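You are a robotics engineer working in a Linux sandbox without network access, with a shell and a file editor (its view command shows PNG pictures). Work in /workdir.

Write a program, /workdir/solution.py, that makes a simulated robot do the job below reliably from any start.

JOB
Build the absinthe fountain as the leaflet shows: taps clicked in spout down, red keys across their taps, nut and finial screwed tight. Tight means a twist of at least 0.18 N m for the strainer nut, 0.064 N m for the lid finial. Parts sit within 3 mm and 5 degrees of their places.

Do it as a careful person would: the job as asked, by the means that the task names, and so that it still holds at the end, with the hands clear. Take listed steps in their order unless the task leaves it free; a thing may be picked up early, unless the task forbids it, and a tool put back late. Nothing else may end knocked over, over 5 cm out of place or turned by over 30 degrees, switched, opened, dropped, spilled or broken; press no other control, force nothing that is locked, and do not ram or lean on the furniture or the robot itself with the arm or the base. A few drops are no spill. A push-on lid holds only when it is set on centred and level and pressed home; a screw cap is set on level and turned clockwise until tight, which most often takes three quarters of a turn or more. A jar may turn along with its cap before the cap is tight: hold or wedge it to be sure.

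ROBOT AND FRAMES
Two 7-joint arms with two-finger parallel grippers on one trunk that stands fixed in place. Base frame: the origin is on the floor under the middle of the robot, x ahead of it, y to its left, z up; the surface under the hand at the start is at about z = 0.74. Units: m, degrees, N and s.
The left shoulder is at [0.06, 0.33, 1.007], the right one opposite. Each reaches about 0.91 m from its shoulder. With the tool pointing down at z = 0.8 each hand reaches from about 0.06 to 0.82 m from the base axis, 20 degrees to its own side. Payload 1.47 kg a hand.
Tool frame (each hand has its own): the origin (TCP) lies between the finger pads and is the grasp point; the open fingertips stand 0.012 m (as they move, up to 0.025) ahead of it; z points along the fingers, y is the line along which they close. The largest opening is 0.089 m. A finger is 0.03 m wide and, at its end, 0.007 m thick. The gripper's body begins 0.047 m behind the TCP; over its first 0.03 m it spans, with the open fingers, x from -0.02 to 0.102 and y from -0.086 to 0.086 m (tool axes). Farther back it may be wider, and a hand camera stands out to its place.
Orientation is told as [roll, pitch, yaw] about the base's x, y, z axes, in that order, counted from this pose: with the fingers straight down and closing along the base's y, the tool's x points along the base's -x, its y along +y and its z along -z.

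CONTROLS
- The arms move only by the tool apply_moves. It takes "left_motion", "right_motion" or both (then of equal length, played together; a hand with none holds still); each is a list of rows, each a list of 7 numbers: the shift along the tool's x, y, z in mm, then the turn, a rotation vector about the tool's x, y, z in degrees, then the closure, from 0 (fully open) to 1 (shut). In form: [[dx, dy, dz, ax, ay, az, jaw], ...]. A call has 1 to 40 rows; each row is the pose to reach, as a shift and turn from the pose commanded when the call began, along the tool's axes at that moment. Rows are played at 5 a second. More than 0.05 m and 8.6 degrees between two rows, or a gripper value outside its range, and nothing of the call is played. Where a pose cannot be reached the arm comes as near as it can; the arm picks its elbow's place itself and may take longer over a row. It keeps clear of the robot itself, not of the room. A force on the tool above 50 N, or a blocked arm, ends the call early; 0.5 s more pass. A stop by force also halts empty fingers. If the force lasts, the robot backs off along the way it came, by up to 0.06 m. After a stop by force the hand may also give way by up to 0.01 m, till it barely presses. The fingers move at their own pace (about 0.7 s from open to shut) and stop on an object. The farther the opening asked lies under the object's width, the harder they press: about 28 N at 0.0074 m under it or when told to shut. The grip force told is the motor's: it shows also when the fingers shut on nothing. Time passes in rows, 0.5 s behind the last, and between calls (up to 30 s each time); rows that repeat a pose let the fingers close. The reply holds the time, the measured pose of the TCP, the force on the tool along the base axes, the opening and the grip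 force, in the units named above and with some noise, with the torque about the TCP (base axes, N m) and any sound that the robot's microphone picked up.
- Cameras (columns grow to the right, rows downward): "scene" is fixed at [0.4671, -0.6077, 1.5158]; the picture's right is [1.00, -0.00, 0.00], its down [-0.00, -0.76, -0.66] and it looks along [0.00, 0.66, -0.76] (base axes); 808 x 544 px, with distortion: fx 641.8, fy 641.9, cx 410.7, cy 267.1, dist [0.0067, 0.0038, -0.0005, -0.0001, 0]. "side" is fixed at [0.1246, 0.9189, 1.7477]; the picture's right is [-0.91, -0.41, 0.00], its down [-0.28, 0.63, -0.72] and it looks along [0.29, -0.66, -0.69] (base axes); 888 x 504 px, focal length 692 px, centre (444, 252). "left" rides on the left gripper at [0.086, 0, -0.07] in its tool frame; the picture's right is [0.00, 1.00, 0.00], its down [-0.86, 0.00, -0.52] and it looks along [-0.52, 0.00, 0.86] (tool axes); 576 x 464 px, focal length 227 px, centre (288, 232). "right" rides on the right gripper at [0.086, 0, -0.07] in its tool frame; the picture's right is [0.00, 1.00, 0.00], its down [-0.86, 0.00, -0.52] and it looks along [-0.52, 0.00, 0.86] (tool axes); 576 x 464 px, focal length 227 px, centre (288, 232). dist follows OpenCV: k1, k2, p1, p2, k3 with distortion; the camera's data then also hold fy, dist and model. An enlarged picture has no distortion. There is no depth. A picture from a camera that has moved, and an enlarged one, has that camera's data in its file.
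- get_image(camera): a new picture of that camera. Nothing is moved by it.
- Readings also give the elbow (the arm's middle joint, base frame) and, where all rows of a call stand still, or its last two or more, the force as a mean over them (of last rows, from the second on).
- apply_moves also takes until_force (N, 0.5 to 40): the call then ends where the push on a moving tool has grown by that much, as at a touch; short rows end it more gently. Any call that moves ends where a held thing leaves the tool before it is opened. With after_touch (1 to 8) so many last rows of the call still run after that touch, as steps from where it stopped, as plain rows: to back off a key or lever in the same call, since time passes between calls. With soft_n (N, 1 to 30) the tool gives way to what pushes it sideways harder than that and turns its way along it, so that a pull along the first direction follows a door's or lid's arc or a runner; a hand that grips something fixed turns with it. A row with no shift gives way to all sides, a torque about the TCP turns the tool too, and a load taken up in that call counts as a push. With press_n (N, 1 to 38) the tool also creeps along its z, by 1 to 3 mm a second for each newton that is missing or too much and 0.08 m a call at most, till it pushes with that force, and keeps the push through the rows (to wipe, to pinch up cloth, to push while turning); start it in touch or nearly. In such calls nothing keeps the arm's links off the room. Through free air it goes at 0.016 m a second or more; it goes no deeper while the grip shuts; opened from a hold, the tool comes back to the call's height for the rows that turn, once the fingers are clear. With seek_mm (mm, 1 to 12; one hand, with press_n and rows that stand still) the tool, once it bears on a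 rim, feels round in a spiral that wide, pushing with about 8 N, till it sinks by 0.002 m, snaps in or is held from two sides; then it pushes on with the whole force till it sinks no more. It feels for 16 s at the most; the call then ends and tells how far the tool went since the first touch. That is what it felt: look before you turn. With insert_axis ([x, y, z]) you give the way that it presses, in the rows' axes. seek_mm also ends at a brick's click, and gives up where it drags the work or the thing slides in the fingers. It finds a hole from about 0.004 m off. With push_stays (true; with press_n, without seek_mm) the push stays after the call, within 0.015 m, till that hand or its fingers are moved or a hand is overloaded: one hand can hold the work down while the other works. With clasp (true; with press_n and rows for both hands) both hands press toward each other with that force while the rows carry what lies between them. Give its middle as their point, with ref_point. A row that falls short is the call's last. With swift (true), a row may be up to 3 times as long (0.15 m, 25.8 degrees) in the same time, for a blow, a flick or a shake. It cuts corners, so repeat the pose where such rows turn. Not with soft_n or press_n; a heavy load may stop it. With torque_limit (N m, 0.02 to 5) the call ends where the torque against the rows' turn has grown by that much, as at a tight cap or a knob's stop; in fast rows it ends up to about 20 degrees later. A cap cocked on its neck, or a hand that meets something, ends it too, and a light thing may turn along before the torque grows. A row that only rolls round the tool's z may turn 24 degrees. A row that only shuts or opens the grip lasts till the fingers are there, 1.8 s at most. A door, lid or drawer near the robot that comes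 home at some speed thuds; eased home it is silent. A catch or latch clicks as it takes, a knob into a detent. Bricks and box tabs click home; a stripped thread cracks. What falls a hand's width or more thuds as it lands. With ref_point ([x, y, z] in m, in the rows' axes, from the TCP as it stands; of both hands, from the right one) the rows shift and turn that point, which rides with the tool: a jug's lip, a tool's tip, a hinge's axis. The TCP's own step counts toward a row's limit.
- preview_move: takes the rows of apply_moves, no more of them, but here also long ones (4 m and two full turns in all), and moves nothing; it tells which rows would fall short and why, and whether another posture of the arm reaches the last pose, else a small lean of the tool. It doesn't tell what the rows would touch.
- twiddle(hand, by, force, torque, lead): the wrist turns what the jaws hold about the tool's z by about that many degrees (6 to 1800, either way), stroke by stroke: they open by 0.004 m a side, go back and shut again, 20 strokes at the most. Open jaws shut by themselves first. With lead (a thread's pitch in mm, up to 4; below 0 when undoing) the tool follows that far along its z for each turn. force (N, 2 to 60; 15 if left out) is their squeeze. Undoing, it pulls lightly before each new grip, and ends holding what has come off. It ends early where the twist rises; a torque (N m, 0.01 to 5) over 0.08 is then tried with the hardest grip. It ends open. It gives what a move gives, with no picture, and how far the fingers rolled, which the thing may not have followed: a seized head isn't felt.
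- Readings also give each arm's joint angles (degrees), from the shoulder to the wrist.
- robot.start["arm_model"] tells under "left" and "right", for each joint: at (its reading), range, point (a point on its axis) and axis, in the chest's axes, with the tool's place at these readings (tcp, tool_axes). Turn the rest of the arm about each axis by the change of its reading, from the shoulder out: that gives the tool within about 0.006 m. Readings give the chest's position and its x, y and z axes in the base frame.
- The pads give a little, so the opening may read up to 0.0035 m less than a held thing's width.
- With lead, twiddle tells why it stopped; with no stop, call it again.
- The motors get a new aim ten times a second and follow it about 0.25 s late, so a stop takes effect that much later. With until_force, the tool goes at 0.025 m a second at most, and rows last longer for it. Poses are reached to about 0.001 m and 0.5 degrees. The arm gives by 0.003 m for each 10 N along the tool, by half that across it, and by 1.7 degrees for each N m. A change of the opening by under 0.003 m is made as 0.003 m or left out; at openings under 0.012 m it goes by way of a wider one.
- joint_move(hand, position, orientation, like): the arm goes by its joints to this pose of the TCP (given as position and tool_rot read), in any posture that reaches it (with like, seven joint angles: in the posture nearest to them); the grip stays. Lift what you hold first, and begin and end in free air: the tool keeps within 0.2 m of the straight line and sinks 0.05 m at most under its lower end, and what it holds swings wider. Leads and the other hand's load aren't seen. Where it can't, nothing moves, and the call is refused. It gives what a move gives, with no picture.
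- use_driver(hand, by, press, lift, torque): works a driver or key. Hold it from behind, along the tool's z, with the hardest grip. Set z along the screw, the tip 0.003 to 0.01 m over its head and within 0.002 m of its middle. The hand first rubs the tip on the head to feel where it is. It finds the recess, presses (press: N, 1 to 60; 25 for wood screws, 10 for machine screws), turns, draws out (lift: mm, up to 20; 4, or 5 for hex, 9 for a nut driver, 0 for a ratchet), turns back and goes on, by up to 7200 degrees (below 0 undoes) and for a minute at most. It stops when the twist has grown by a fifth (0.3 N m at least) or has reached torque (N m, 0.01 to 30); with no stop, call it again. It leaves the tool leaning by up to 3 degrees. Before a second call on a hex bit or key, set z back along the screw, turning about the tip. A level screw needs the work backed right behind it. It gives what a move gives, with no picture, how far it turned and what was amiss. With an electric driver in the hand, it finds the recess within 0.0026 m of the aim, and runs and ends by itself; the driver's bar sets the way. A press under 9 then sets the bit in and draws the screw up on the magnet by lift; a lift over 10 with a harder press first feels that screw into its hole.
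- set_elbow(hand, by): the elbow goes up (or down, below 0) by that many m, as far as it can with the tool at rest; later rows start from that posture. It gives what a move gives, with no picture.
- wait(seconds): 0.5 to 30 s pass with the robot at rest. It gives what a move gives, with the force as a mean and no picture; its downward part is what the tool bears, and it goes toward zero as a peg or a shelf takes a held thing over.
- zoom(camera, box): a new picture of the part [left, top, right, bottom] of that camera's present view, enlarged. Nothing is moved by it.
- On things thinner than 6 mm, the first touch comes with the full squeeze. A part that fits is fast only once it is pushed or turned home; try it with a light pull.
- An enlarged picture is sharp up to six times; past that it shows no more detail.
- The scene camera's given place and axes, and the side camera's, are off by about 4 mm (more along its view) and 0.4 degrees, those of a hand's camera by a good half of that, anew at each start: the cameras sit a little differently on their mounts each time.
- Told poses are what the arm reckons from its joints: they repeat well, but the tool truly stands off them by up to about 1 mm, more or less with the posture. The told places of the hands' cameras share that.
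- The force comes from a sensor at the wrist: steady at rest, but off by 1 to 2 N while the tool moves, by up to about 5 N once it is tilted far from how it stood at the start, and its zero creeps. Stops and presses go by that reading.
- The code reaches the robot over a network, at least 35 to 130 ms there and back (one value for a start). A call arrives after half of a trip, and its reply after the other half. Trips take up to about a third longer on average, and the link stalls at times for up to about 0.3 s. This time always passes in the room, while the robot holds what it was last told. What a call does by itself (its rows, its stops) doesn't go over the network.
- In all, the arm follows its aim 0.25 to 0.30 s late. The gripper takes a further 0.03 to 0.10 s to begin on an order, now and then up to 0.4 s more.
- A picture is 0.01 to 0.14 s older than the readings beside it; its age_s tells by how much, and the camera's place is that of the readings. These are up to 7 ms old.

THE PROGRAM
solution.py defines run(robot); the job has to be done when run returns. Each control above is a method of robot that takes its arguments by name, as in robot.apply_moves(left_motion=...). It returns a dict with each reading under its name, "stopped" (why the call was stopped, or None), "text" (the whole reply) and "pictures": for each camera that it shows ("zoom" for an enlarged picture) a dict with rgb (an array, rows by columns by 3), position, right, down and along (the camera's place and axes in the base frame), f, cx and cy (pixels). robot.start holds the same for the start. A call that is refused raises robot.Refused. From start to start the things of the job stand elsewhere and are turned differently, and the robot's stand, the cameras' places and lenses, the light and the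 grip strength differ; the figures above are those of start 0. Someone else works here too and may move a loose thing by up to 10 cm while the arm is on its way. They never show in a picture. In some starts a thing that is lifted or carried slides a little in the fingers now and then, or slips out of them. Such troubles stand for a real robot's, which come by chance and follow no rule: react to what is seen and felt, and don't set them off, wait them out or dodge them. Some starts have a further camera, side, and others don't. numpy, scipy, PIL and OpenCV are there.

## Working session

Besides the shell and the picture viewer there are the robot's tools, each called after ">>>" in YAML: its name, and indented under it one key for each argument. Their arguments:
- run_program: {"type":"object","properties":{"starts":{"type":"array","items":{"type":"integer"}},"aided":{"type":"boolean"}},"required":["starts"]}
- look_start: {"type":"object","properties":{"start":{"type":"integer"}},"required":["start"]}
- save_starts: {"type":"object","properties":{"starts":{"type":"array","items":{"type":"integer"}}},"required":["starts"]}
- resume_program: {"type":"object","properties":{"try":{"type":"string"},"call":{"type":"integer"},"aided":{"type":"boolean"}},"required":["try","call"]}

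Start 0 reads:
clock: 0.0
left_position: [0.4227, 0.1883, 1.0295]
left_tool_rot: [0.0, 0.0, 0.0]
left_ft_force: [0.0, 0.0, 0.0]
left_moment: [0.0, 0.0, 0.0]
left_grip_width: 0.0887
left_grip_force: 0.0
left_joint angles: [38.8, -18.0, -15.2, 124.2, -4.8, 73.2, -154.3]
left_elbow: [0.0362, 0.3668, 1.3009]
right_position: [0.4207, -0.193, 1.0562]
right_tool_rot: [0.0, -0.1, 0.0]
right_ft_force: [0.0, 0.0, 0.0]
right_moment: [0.0, 0.0, 0.0]
right_grip_width: 0.0887
right_grip_force: 0.1
right_joint angles: [81.6, -30.2, -47.7, 119.8, -22.1, 82.2, -138.8]
right_elbow: [0.081, -0.451, 1.278]
chest position: [-0.0001, -0.0001, 1.0069]
chest axes: [[1.0, 0.0004, 0.0], [-0.0004, 1.0, 0.0], [0.0, 0.0, 1.0]]
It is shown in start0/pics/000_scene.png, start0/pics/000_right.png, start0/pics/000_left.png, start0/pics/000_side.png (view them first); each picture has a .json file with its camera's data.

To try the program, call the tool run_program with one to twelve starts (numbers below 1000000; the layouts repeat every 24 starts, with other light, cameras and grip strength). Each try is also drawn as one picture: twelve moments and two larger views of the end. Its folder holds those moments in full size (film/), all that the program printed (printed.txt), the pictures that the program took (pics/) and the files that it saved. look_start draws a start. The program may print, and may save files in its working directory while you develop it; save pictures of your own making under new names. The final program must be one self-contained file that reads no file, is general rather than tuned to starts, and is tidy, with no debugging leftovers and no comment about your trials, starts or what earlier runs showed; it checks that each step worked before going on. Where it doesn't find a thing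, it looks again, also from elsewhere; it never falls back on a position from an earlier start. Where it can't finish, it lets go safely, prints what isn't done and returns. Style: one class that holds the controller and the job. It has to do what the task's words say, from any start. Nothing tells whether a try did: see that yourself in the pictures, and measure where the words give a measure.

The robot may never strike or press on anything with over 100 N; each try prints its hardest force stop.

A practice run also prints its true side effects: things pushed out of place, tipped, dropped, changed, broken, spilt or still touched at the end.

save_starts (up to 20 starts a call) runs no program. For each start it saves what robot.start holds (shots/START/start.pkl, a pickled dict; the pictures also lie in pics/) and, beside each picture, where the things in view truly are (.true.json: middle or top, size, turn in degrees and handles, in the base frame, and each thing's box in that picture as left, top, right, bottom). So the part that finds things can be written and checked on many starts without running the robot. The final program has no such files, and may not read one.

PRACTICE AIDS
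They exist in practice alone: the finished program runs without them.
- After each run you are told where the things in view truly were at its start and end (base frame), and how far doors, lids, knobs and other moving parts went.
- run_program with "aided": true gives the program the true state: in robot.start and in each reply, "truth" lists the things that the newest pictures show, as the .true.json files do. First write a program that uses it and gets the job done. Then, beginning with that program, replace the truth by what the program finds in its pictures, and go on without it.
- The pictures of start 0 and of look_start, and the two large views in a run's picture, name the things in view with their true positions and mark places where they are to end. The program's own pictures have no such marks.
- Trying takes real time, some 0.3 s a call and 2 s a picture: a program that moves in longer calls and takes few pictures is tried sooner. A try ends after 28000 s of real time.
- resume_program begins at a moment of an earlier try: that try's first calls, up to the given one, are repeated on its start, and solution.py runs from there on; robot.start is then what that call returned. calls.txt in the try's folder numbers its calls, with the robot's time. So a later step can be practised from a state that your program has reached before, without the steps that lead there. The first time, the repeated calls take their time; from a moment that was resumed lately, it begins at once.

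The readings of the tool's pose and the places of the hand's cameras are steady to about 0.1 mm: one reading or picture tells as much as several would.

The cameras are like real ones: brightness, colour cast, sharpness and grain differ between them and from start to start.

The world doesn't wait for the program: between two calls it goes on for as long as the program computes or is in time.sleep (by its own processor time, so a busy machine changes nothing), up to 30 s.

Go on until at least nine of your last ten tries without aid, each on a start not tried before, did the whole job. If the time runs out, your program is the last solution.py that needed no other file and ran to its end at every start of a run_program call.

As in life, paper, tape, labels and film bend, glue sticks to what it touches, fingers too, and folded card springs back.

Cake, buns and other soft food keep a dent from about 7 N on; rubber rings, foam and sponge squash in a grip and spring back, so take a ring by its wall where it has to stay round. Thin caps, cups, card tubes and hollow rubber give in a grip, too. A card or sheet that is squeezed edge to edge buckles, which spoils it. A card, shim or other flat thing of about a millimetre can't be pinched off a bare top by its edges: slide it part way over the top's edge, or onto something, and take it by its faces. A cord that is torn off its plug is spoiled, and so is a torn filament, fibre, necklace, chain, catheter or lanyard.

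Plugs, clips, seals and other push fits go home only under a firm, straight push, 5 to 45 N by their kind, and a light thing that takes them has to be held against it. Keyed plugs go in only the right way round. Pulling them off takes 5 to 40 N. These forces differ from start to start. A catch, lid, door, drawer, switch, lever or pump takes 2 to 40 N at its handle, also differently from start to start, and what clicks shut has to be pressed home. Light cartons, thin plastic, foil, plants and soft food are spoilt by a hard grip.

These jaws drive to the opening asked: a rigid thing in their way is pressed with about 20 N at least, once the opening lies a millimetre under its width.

```bash
cd /workdir; ls -laR . | head -60; cat start0/pics/*.json; nproc; free -g; python3 -V
```

```text
.:
total 16
drwxr-xr-x  4 agent agent 4096 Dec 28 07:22 .
drwxr-xr-x 22 root  root  4096 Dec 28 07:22 ..
drwxr-xr-x  2 agent agent 4096 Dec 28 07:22 pics
drwxr-xr-x  3 agent agent 4096 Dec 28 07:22 start0

./pics:
total 8
drwxr-xr-x 2 agent agent 4096 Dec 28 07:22 .
drwxr-xr-x 4 agent agent 4096 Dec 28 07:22 ..

./start0:
total 12
drwxr-xr-x 3 agent agent 4096 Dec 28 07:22 .
drwxr-xr-x 4 agent agent 4096 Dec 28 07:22 ..
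drwxr-xr-x 2 agent agent 4096 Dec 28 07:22 pics

./start0/pics:
total 1976
drwxr-xr-x 2 agent agent   4096 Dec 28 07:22 .
drwxr-xr-x 3 agent agent   4096 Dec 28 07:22 ..
-rw-r--r-- 1 agent agent    197 Jan  1  1970 000_left.json
-rw-r--r-- 1 agent agent 363665 Jan  1  1970 000_left.png
-rw-r--r-- 1 agent agent    197 Jan  1  1970 000_right.json
-rw-r--r-- 1 agent agent 406322 Jan  1  1970 000_right.png
-rw-r--r-- 1 agent agent    275 Jan  1  1970 000_scene.json
-rw-r--r-- 1 agent agent 599753 Jan  1  1970 000_scene.png
-rw-r--r-- 1 agent agent    198 Jan  1  1970 000_side.json
-rw-r--r-- 1 agent agent 621569 Jan  1  1970 000_side.png
{"position": [0.3377, 0.1881, 1.0996], "right": [-0.0007, 1.0, -0.0009], "down": [0.8561, 0.0011, 0.5166], "along": [0.5166, -0.0003, -0.8561], "f": 227.1, "cx": 288.0, "cy": 232.0, "age_s": 0.035}{"position": [0.3345, -0.1928, 1.1263], "right": [-0.0013, 1.0, -0.0005], "down": [0.8553, 0.0013, 0.5181], "along": [0.5181, 0.0002, -0.8553], "f": 227.1, "cx": 288.0, "cy": 232.0, "age_s": 0.048}{"position": [0.4671, -0.6077, 1.5158], "right": [1.0, -0.0011, 0.0], "down": [-0.0009, -0.7553, -0.6554], "along": [0.0008, 0.6554, -0.7553], "f": 641.8, "cx": 410.7, "cy": 267.1, "fy": 641.9, "dist": [0.0067, 0.0038, -0.0005, -0.0001, 0], "model": "radial", "age_s": 0.047}{"position": [0.1246, 0.9189, 1.7477], "right": [-0.9131, -0.4077, 0.0], "down": [-0.2831, 0.634, -0.7196], "along": [0.2934, -0.6571, -0.6944], "f": 692.4, "cx": 444.0, "cy": 252.0, "age_s": 0.111}2
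               total        used        free      shared  buff/cache   available
Mem:               3           0           3           0           0           3
Swap:              0           0           0
Python 3.13.15
```

View /workdir/start0/pics/000_scene.png

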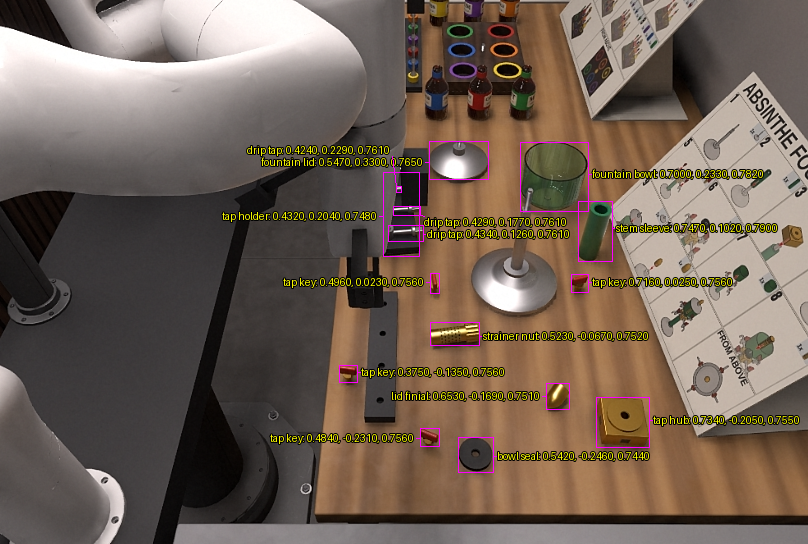

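View /workdir/start0/pics/000_right.png

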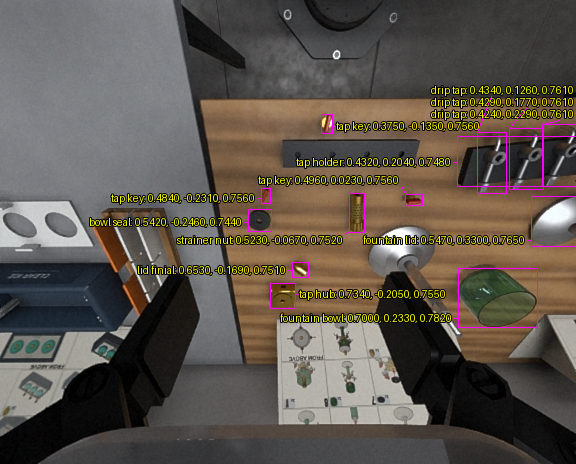

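View /workdir/start0/pics/000_left.png

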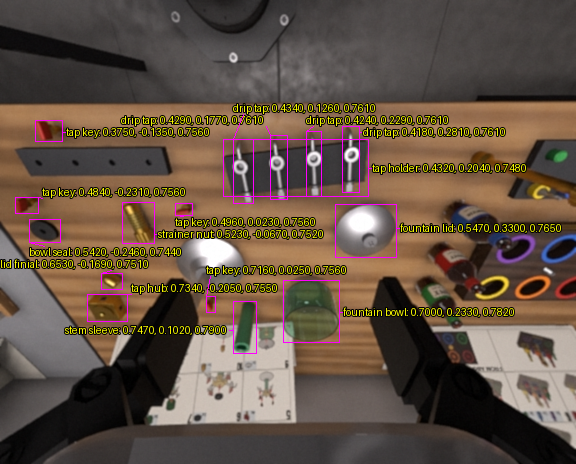

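View /workdir/start0/pics/000_side.png

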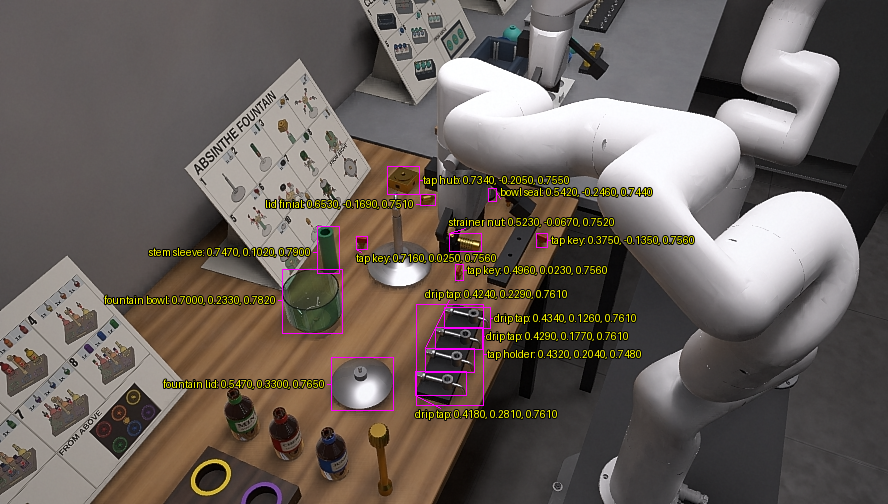

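>>> save_starts:
  starts: [0,1,2,3,4,5,6,7,8,9,10,11]

```text
shots/0: start.pkl, pics/000_scene.true.json, pics/000_right.true.json, pics/000_left.true.json, pics/000_side.true.json
shots/1: start.pkl, pics/000_scene.true.json, pics/000_right.true.json, pics/000_left.true.json, pics/000_side.true.json
shots/2: start.pkl, pics/000_scene.true.json, pics/000_right.true.json, pics/000_left.true.json, pics/000_side.true.json
shots/3: start.pkl, pics/000_scene.true.json, pics/000_right.true.json, pics/000_left.true.json, pics/000_side.true.json
shots/4: start.pkl, pics/000_scene.true.json, pics/000_right.true.json, pics/000_left.true.json, pics/000_side.true.json
shots/5: start.pkl, pics/000_scene.true.json, pics/000_right.true.json, pics/000_left.true.json, pics/000_side.true.json
shots/6: start.pkl, pics/000_scene.true.json, pics/000_right.true.json, pics/000_left.true.json, pics/000_side.true.json
shots/7: start.pkl, pics/000_scene.true.json, pics/000_right.true.json, pics/000_left.true.json, pics/000_side.true.json
shots/8: start.pkl, pics/000_scene.true.json, pics/000_right.true.json, pics/000_left.true.json, pics/000_side.true.json
shots/9: start.pkl, pics/000_scene.true.json, pics/000_right.true.json, pics/000_left.true.json, pics/000_side.true.json
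shots/10: start.pkl, pics/000_scene.true.json, pics/000_right.true.json, pics/000_left.true.json, pics/000_side.true.json
shots/11: start.pkl, pics/000_scene.true.json, pics/000_right.true.json, pics/000_left.true.json, pics/000_side.true.json
```

```bash
cd /workdir; ls -R shots | head -40; cat shots/0/pics/*scene.true.json
```

```text
shots:
0
1
10
11
2
3
4
5
6
7
8
9

shots/0:
pics
start.pkl

shots/0/pics:
000_left.json
000_left.png
000_left.true.json
000_right.json
000_right.png
000_right.true.json
000_scene.json
000_scene.png
000_scene.true.json
000_side.json
000_side.png
000_side.true.json

shots/1:
pics
start.pkl

shots/1/pics:
000_left.json
000_left.png
000_left.true.json
{"time_s": 0.0, "things": [{"name": "stem sleeve", "centre": [0.747, 0.102, 0.79], "size": [0.032, 0.032, 0.1], "yaw": -127.0, "tilt": 0, "foot_top_z": [0.74, 0.84], "box": [578, 201, 612, 261]}, {"name": "tap hub", "centre": [0.734, -0.205, 0.755], "size": [0.054, 0.054, 0.03], "yaw": 86.0, "tilt": 0, "foot_top_z": [0.74, 0.77], "box": [596, 397, 649, 447]}, {"name": "tap key", "centre": [0.484, -0.231, 0.756], "size": [0.024, 0.015, 0.032], "yaw": -24.0, "tilt": 0, "foot_top_z": [0.74, 0.772], "box": [420, 428, 439, 446]}, {"name": "tap key", "centre": [0.375, -0.135, 0.756], "size": [0.024, 0.015, 0.032], "yaw": 171.0, "tilt": 0, "foot_top_z": [0.74, 0.772], "box": [339, 365, 357, 382]}, {"name": "tap key", "centre": [0.716, 0.025, 0.756], "size": [0.024, 0.015, 0.032], "yaw": 16.0, "tilt": 0, "foot_top_z": [0.74, 0.772], "box": [571, 274, 588, 292]}, {"name": "tap key", "centre": [0.496, 0.023, 0.756], "size": [0.024, 0.015, 0.032], "yaw": -84.0, "tilt": 0, "foot_top_z": [0.74, 0.772], "box": [430, 273, 439, 293]}, {"name": "bowl seal", "centre": [0.542, -0.246, 0.744], "size": [0.042, 0.042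, 0.008], "yaw": -179.0, "tilt": 0, "foot_top_z": [0.74, 0.748], "box": [458, 437, 493, 472]}, {"name": "fountain bowl", "centre": [0.7, 0.233, 0.782], "size": [0.104, 0.104, 0.085], "yaw": -132.0, "tilt": 0, "foot_top_z": [0.74, 0.825], "box": [520, 142, 588, 211]}, {"name": "fountain lid", "centre": [0.547, 0.33, 0.765], "size": [0.108, 0.108, 0.051], "yaw": 90.0, "tilt": 0, "foot_top_z": [0.74, 0.791], "box": [429, 141, 488, 179]}, {"name": "drip tap", "centre": [0.418, 0.281, 0.761], "size": [0.019, 0.03, 0.09], "yaw": -84.0, "tilt": 90, "foot_top_z": [0.746, 0.776]}, {"name": "drip tap", "centre": [0.424, 0.229, 0.761], "size": [0.019, 0.03, 0.09], "yaw": -84.0, "tilt": 90, "foot_top_z": [0.746, 0.776], "box": [396, 186, 401, 192]}, {"name": "drip tap", "centre": [0.429, 0.177, 0.761], "size": [0.019, 0.03, 0.09], "yaw": -84.0, "tilt": 90, "foot_top_z": [0.746, 0.776], "box": [393, 206, 420, 215]}, {"name": "drip tap", "centre": [0.434, 0.126, 0.761], "size": [0.019, 0.03, 0.09], "yaw": -84.0, "tilt": 90, "foot_top_z": [0.746, 0.776], "box": [388, 225, 423, 241]}, {"name": "strainer nut", "centre": [0.523, -0.067, 0.752], "size": [0.026, 0.026, 0.068], "yaw": -173.0, "tilt": 88, "foot_top_z": [0.738, 0.767], "box": [430, 322, 479, 345]}, {"name": "lid finial", "centre": [0.653, -0.169, 0.751], "size": [0.023, 0.023, 0.033], "yaw": 165.0, "tilt": 100, "foot_top_z": [0.733, 0.768], "box": [546, 383, 569, 409]}, {"name": "tap holder", "centre": [0.432, 0.204, 0.748], "size": [0.21, 0.06, 0.016], "yaw": -84.0, "tilt": 0, "foot_top_z": [0.74, 0.756], "box": [383, 172, 419, 256]}]}
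```

```bash
cd /workdir; python3 -c "
import pickle
s=pickle.load(open('shots/0/start.pkl','rb'))
for k,v in s.items():
    if k=='pictures':
        for c,p in v.items(): print(c,{kk:(vv if kk!='rgb' else vv.shape) for kk,vv in p.items()})
    else: print(k,':',v)
"
python3 -c "import cv2,scipy,numpy;print(cv2.__version__,scipy.__version__,numpy.__version__)"; pip list 2>/dev/null
```

```text
stopped : None
text : clock: 0.0
left_position: [0.4227, 0.1883, 1.0295]
left_tool_rot: [0.0, 0.0, 0.0]
left_ft_force: [0.0, 0.0, 0.0]
left_moment: [0.0, 0.0, 0.0]
left_grip_width: 0.0887
left_grip_force: 0.0
left_joint angles: [38.8, -18.0, -15.2, 124.2, -4.8, 73.2, -154.3]
left_elbow: [0.0362, 0.3668, 1.3009]
right_position: [0.4207, -0.193, 1.0562]
right_tool_rot: [0.0, -0.1, 0.0]
right_ft_force: [0.0, 0.0, 0.0]
right_moment: [0.0, 0.0, 0.0]
right_grip_width: 0.0887
right_grip_force: 0.1
right_joint angles: [81.6, -30.2, -47.7, 119.8, -22.1, 82.2, -138.8]
right_elbow: [0.081, -0.451, 1.278]
chest position: [-0.0001, -0.0001, 1.0069]
chest axes: [[1.0, 0.0004, 0.0], [-0.0004, 1.0, 0.0], [0.0, 0.0, 1.0]]
clock : 0.0
left_position : [0.4227, 0.1883, 1.0295]
left_tool_rot : [0.0, 0.0, 0.0]
left_ft_force : [0.0, 0.0, 0.0]
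left_moment : [0.0, 0.0, 0.0]
left_grip_width : 0.0887
left_grip_force : 0.0
left_joint angles : [38.8, -18.0, -15.2, 124.2, -4.8, 73.2, -154.3]
left_elbow : [0.0362, 0.3668, 1.3009]
right_position : [0.4207, -0.193, 1.0562]
right_tool_rot : [0.0, -0.1, 0.0]
right_ft_force : [0.0, 0.0, 0.0]
right_moment : [0.0, 0.0, 0.0]
right_grip_width : 0.0887
right_grip_force : 0.1
right_joint angles : [81.6, -30.2, -47.7, 119.8, -22.1, 82.2, -138.8]
right_elbow : [0.081, -0.451, 1.278]
chest position : [-0.0001, -0.0001, 1.0069]
chest axes : [[1.0, 0.0004, 0.0], [-0.0004, 1.0, 0.0], [0.0, 0.0, 1.0]]
scene {'position': array([ 0.4671, -0.6077,  1.5158]), 'right': array([ 1.    , -0.0011,  0.    ]), 'down': array([-0.0009, -0.7553, -0.6554]), 'along': array([ 0.0008,  0.6554, -0.7553]), 'f': 641.8, 'cx': 410.7, 'cy': 267.1, 'fy': 641.9, 'dist': array([ 0.0067,  0.0038, -0.0005, -0.0001,  0.    ]), 'model': 'radial', 'age_s': 0.047, 'rgb': (544, 808, 3)}
right {'position': array([ 0.3345, -0.1928,  1.1263]), 'right': array([-1.3e-03,  1.0e+00, -5.0e-04]), 'down': array([0.8553, 0.0013, 0.5181]), 'along': array([ 5.181e-01,  2.000e-04, -8.553e-01]), 'f': 227.1, 'cx': 288.0, 'cy': 232.0, 'age_s': 0.048, 'rgb': (464, 576, 3)}
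left {'position': array([0.3377, 0.1881, 1.0996]), 'right': array([-7.e-04,  1.e+00, -9.e-04]), 'down': array([0.8561, 0.0011, 0.5166]), 'along': array([ 5.166e-01, -3.000e-04, -8.561e-01]), 'f': 227.1, 'cx': 288.0, 'cy': 232.0, 'age_s': 0.035, 'rgb': (464, 576, 3)}
side {'position': array([0.1246, 0.9189, 1.7477]), 'right': array([-0.9131, -0.4077,  0.    ]), 'down': array([-0.2831,  0.634 , -0.7196]), 'along': array([ 0.2934, -0.6571, -0.6944]), 'f': 692.4, 'cx': 444.0, 'cy': 252.0, 'age_s': 0.111, 'rgb': (504, 888, 3)}
arm_model : {'left': {'at': [38.82, -17.96, -15.24, 124.22, -4.85, 73.23, -154.32], 'range': [[-175.0, 175.0], [-116.0, 118.0], [-175.0, 175.0], [-3.0, 181.0], [-175.0, 175.0], [-95.0, 178.0], [-175.0, 175.0]], 'point': [[0.06, 0.33, 0.0], [0.06, 0.33, 0.0], [-0.0104, 0.3866, 0.2787], [0.0358, 0.3672, 0.2943], [0.3542, 0.2212, 0.2693], [0.3542, 0.2212, 0.2693], [0.4226, 0.1883, 0.1723]], 'axis': [[0.0, 0.0, -1.0], [0.6269, 0.7791, 0.0], [0.2403, -0.1933, -0.9513], [0.4101, 0.9085, -0.081], [-0.8627, 0.4152, 0.2889], [0.4336, 0.9011, -0.0002], [0.0004, 0.0, 1.0]], 'slides': [False, False, False, False, False, False, False], 'tcp': [0.4226, 0.1883, 0.0225], 'tool_axes': [[-1.0, 0.0003, 0.0004], [0.0003, 1.0, 0.0], [-0.0004, 0.0, -1.0]]}, 'right': {'at': [81.59, -30.2, -47.69, 119.77, -22.07, 82.17, -138.8], 'range': [[-175.0, 175.0], [-116.0, 118.0], [-175.0, 175.0], [-3.0, 181.0], [-175.0, 175.0], [-95.0, 178.0], [-175.0, 175.0]], 'point': [[0.06, -0.33, 0.0], [0.06, -0.33, 0.0], [0.0384, -0.4758, 0.2532], [0.0813, -0.4512, 0.271], [0.3631, -0.2432, 0.2958], [0.3631, -0.2432, 0.2958], [0.4204, -0.1931, 0.1989]], 'axis': [[0.0, 0.0, 1.0], [-0.9892, 0.1462, 0.0], [-0.0736, -0.4975, 0.8643], [-0.5724, 0.7308, 0.372], [0.7454, 0.6527, -0.1353], [-0.6588, 0.7523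, -0.0004], [0.001, 0.0003, -1.0]], 'slides': [False, False, False, False, False, False, False], 'tcp': [0.4205, -0.193, 0.0491], 'tool_axes': [[-1.0, -0.0002, -0.001], [-0.0002, 1.0, 0.0003], [0.001, 0.0003, -1.0]]}}
4.12.0 1.16.1 2.3.5
```

```bash
cd /workdir; cat > solution.py <<'E'
def run(robot):
    r=robot.zoom(camera='scene',box=[600,60,808,440])
    print(r['text'])
    r=robot.zoom(camera='side',box=[180,55,375,290])
    r=robot.zoom(camera='side',box=[190,110,290,210])
    r=robot.zoom(camera='scene',box=[640,200,808,440])
    r=robot.zoom(camera='right',box=[270,310,440,430])
    r=robot.zoom(camera='left',box=[210,120,380,210])
    r=robot.zoom(camera='scene',box=[400,130,650,350])
    r=robot.zoom(camera='scene',box=[400,300,660,480])
    print({k:v for k,v in r['pictures']['zoom'].items() if k!='rgb'})
E
```

```text
(no output)
```

>>> run_program:
  starts: [0]
  aided: true

```text
start 0: the program ran to its end; ended at 1 s after 8 calls; force stops 0; side effects: none; picture: runs/002_start0/film.png
truly, at the start (base frame, m): stem sleeve middle [0.747, 0.102, 0.79], turned -127.0 degrees; tap hub middle [0.734, -0.205, 0.755], turned 86.0 degrees; tap key middle [0.484, -0.231, 0.756], turned -24.0 degrees; tap key middle [0.375, -0.135, 0.756], turned 171.0 degrees; tap key middle [0.716, 0.025, 0.756], turned 16.0 degrees; tap key middle [0.496, 0.023, 0.756], turned -84.0 degrees; bowl seal middle [0.542, -0.246, 0.744], turned -179.0 degrees; fountain bowl middle [0.7, 0.233, 0.782], turned -132.0 degrees; fountain lid middle [0.547, 0.33, 0.765], turned 90.0 degrees; drip tap middle [0.418, 0.281, 0.761], turned -84.0 degrees; drip tap middle [0.424, 0.229, 0.761], turned -84.0 degrees; drip tap middle [0.429, 0.177, 0.761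], turned -84.0 degrees; drip tap middle [0.434, 0.126, 0.761], turned -84.0 degrees; strainer nut middle [0.523, -0.067, 0.752], turned -173.0 degrees; lid finial middle [0.653, -0.169, 0.751], turned 165.0 degrees; tap holder middle [0.432, 0.204, 0.748], turned -84.0 degrees
truly, at the end (base frame, m): stem sleeve middle [0.747, 0.102, 0.79], turned -127.0 degrees; tap hub middle [0.734, -0.205, 0.755], turned 86.0 degrees; tap key middle [0.484, -0.231, 0.756], turned -24.0 degrees; tap key middle [0.375, -0.135, 0.756], turned 171.0 degrees; tap key middle [0.716, 0.025, 0.756], turned 16.0 degrees; tap key middle [0.496, 0.023, 0.756], turned -84.0 degrees; bowl seal middle [0.542, -0.246, 0.744], turned -179.0 degrees; fountain bowl middle [0.7, 0.233, 0.782], turned -132.0 degrees; fountain lid middle [0.547, 0.33, 0.765], turned 90.0 degrees; drip tap middle [0.418, 0.281, 0.761], turned -84.0 degrees; drip tap middle [0.424, 0.229, 0.761], turned -84.0 degrees; drip tap middle [0.429, 0.177, 0.761], turned -84.0 degrees; drip tap middle [0.434, 0.126, 0.761], turned -84.0 degrees; strainer nut middle [0.523, -0.067, 0.752], turned -173.0 degrees; lid finial middle [0.653, -0.169, 0.751], turned 165.0 degrees; tap holder middle [0.432, 0.204, 0.748], turned -84.0 degrees
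1.44 times; it has an f, cx and cy of its own
{'position': array([ 0.4671, -0.6077,  1.5158]), 'right': array([ 1.    , -0.0011,  0.    ]), 'down': array([-0.0009, -0.7553, -0.6554]), 'along': array([ 0.0008,  0.6554, -0.7553]), 'f': 1944.3, 'cx': 42.9, 'cy': -99.8, 'age_s': 0.107}
```

```bash
cd /workdir; ls -R runs | head -60; cat runs/002_start0/calls.txt; cat runs/002_start0/printed.txt
```

```text
runs:
002_start0

runs/002_start0:
calls.txt
film
film.png
pics
printed.txt
solution.py

runs/002_start0/film:
00_0s.png
01_0s.png
02_0s.png
03_0s.png
04_0s.png
05_0s.png
06_1s.png
07_1s.png
08_1s.png
09_1s.png
10_1s.png
11_1s.png

runs/002_start0/pics:
000_left.json
000_left.png
000_right.json
000_right.png
000_scene.json
000_scene.png
000_side.json
000_side.png
001_zoom.json
001_zoom.png
002_zoom.json
002_zoom.png
003_zoom.json
003_zoom.png
004_zoom.json
004_zoom.png
005_zoom.json
005_zoom.png
006_zoom.json
006_zoom.png
007_zoom.json
007_zoom.png
008_zoom.json
008_zoom.png
1 0.1 s zoom
2 0.3 s zoom
3 0.5 s zoom
4 0.6 s zoom
5 0.7 s zoom
6 0.8 s zoom
7 0.9 s zoom
8 1.0 s zoom
1.44 times; it has an f, cx and cy of its own
{'position': array([ 0.4671, -0.6077,  1.5158]), 'right': array([ 1.    , -0.0011,  0.    ]), 'down': array([-0.0009, -0.7553, -0.6554]), 'along': array([ 0.0008,  0.6554, -0.7553]), 'f': 1944.3, 'cx': 42.9, 'cy': -99.8, 'age_s': 0.107}
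```

View /workdir/runs/002_start0/pics/002_zoom.png

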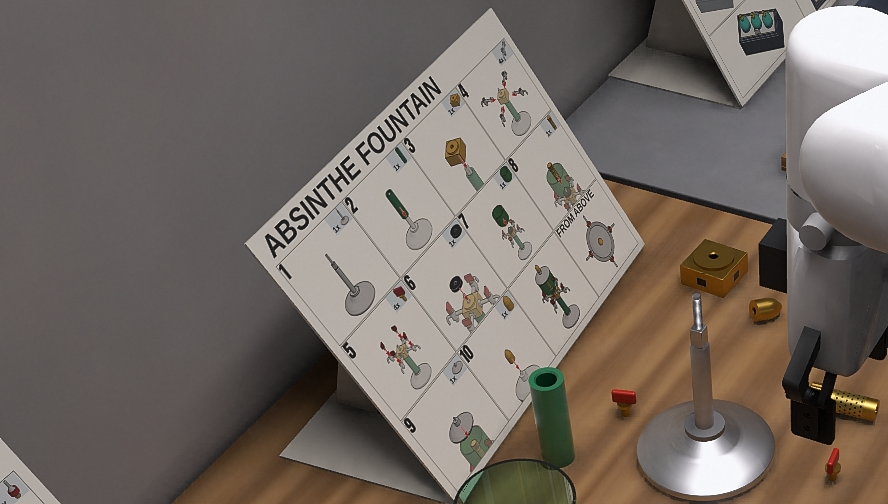

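View /workdir/runs/002_start0/pics/005_zoom.png

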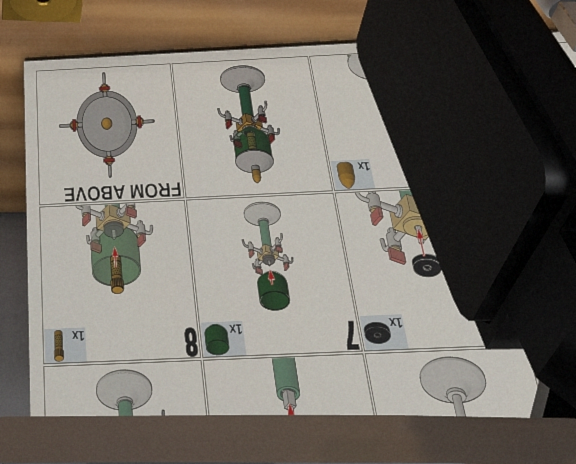

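View /workdir/runs/002_start0/pics/006_zoom.png

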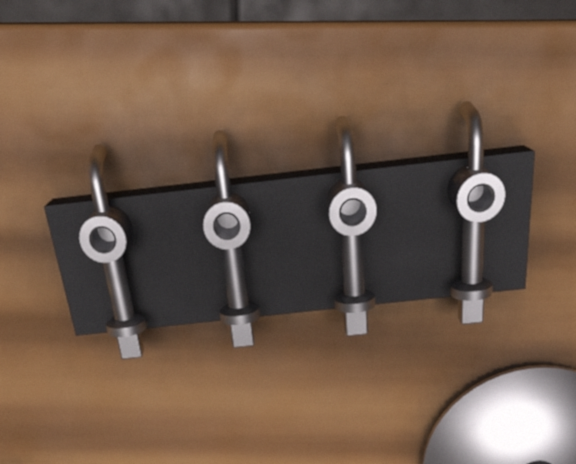

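View /workdir/runs/002_start0/pics/007_zoom.png

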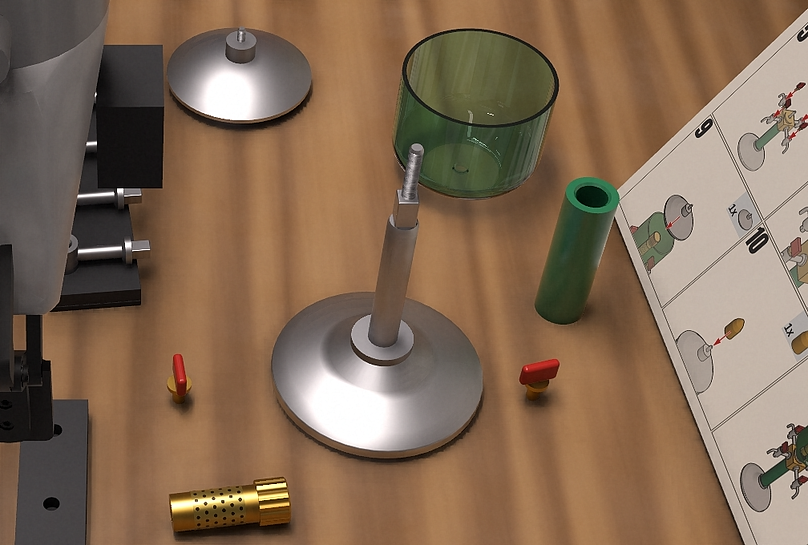

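View /workdir/runs/002_start0/pics/008_zoom.png

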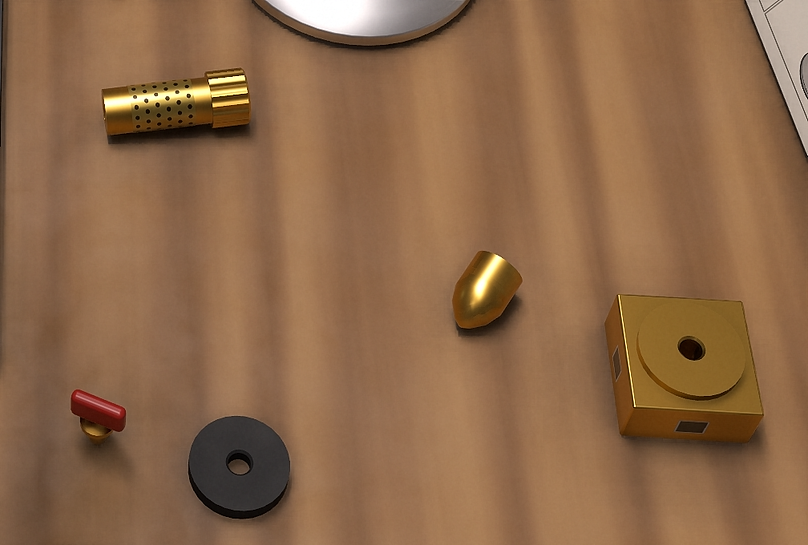

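>>> save_starts:
  starts: [12,13]

```text
shots/12: start.pkl, pics/000_scene.true.json, pics/000_right.true.json, pics/000_left.true.json, pics/000_side.true.json
shots/13: start.pkl, pics/000_scene.true.json, pics/000_right.true.json, pics/000_left.true.json, pics/000_side.true.json
```

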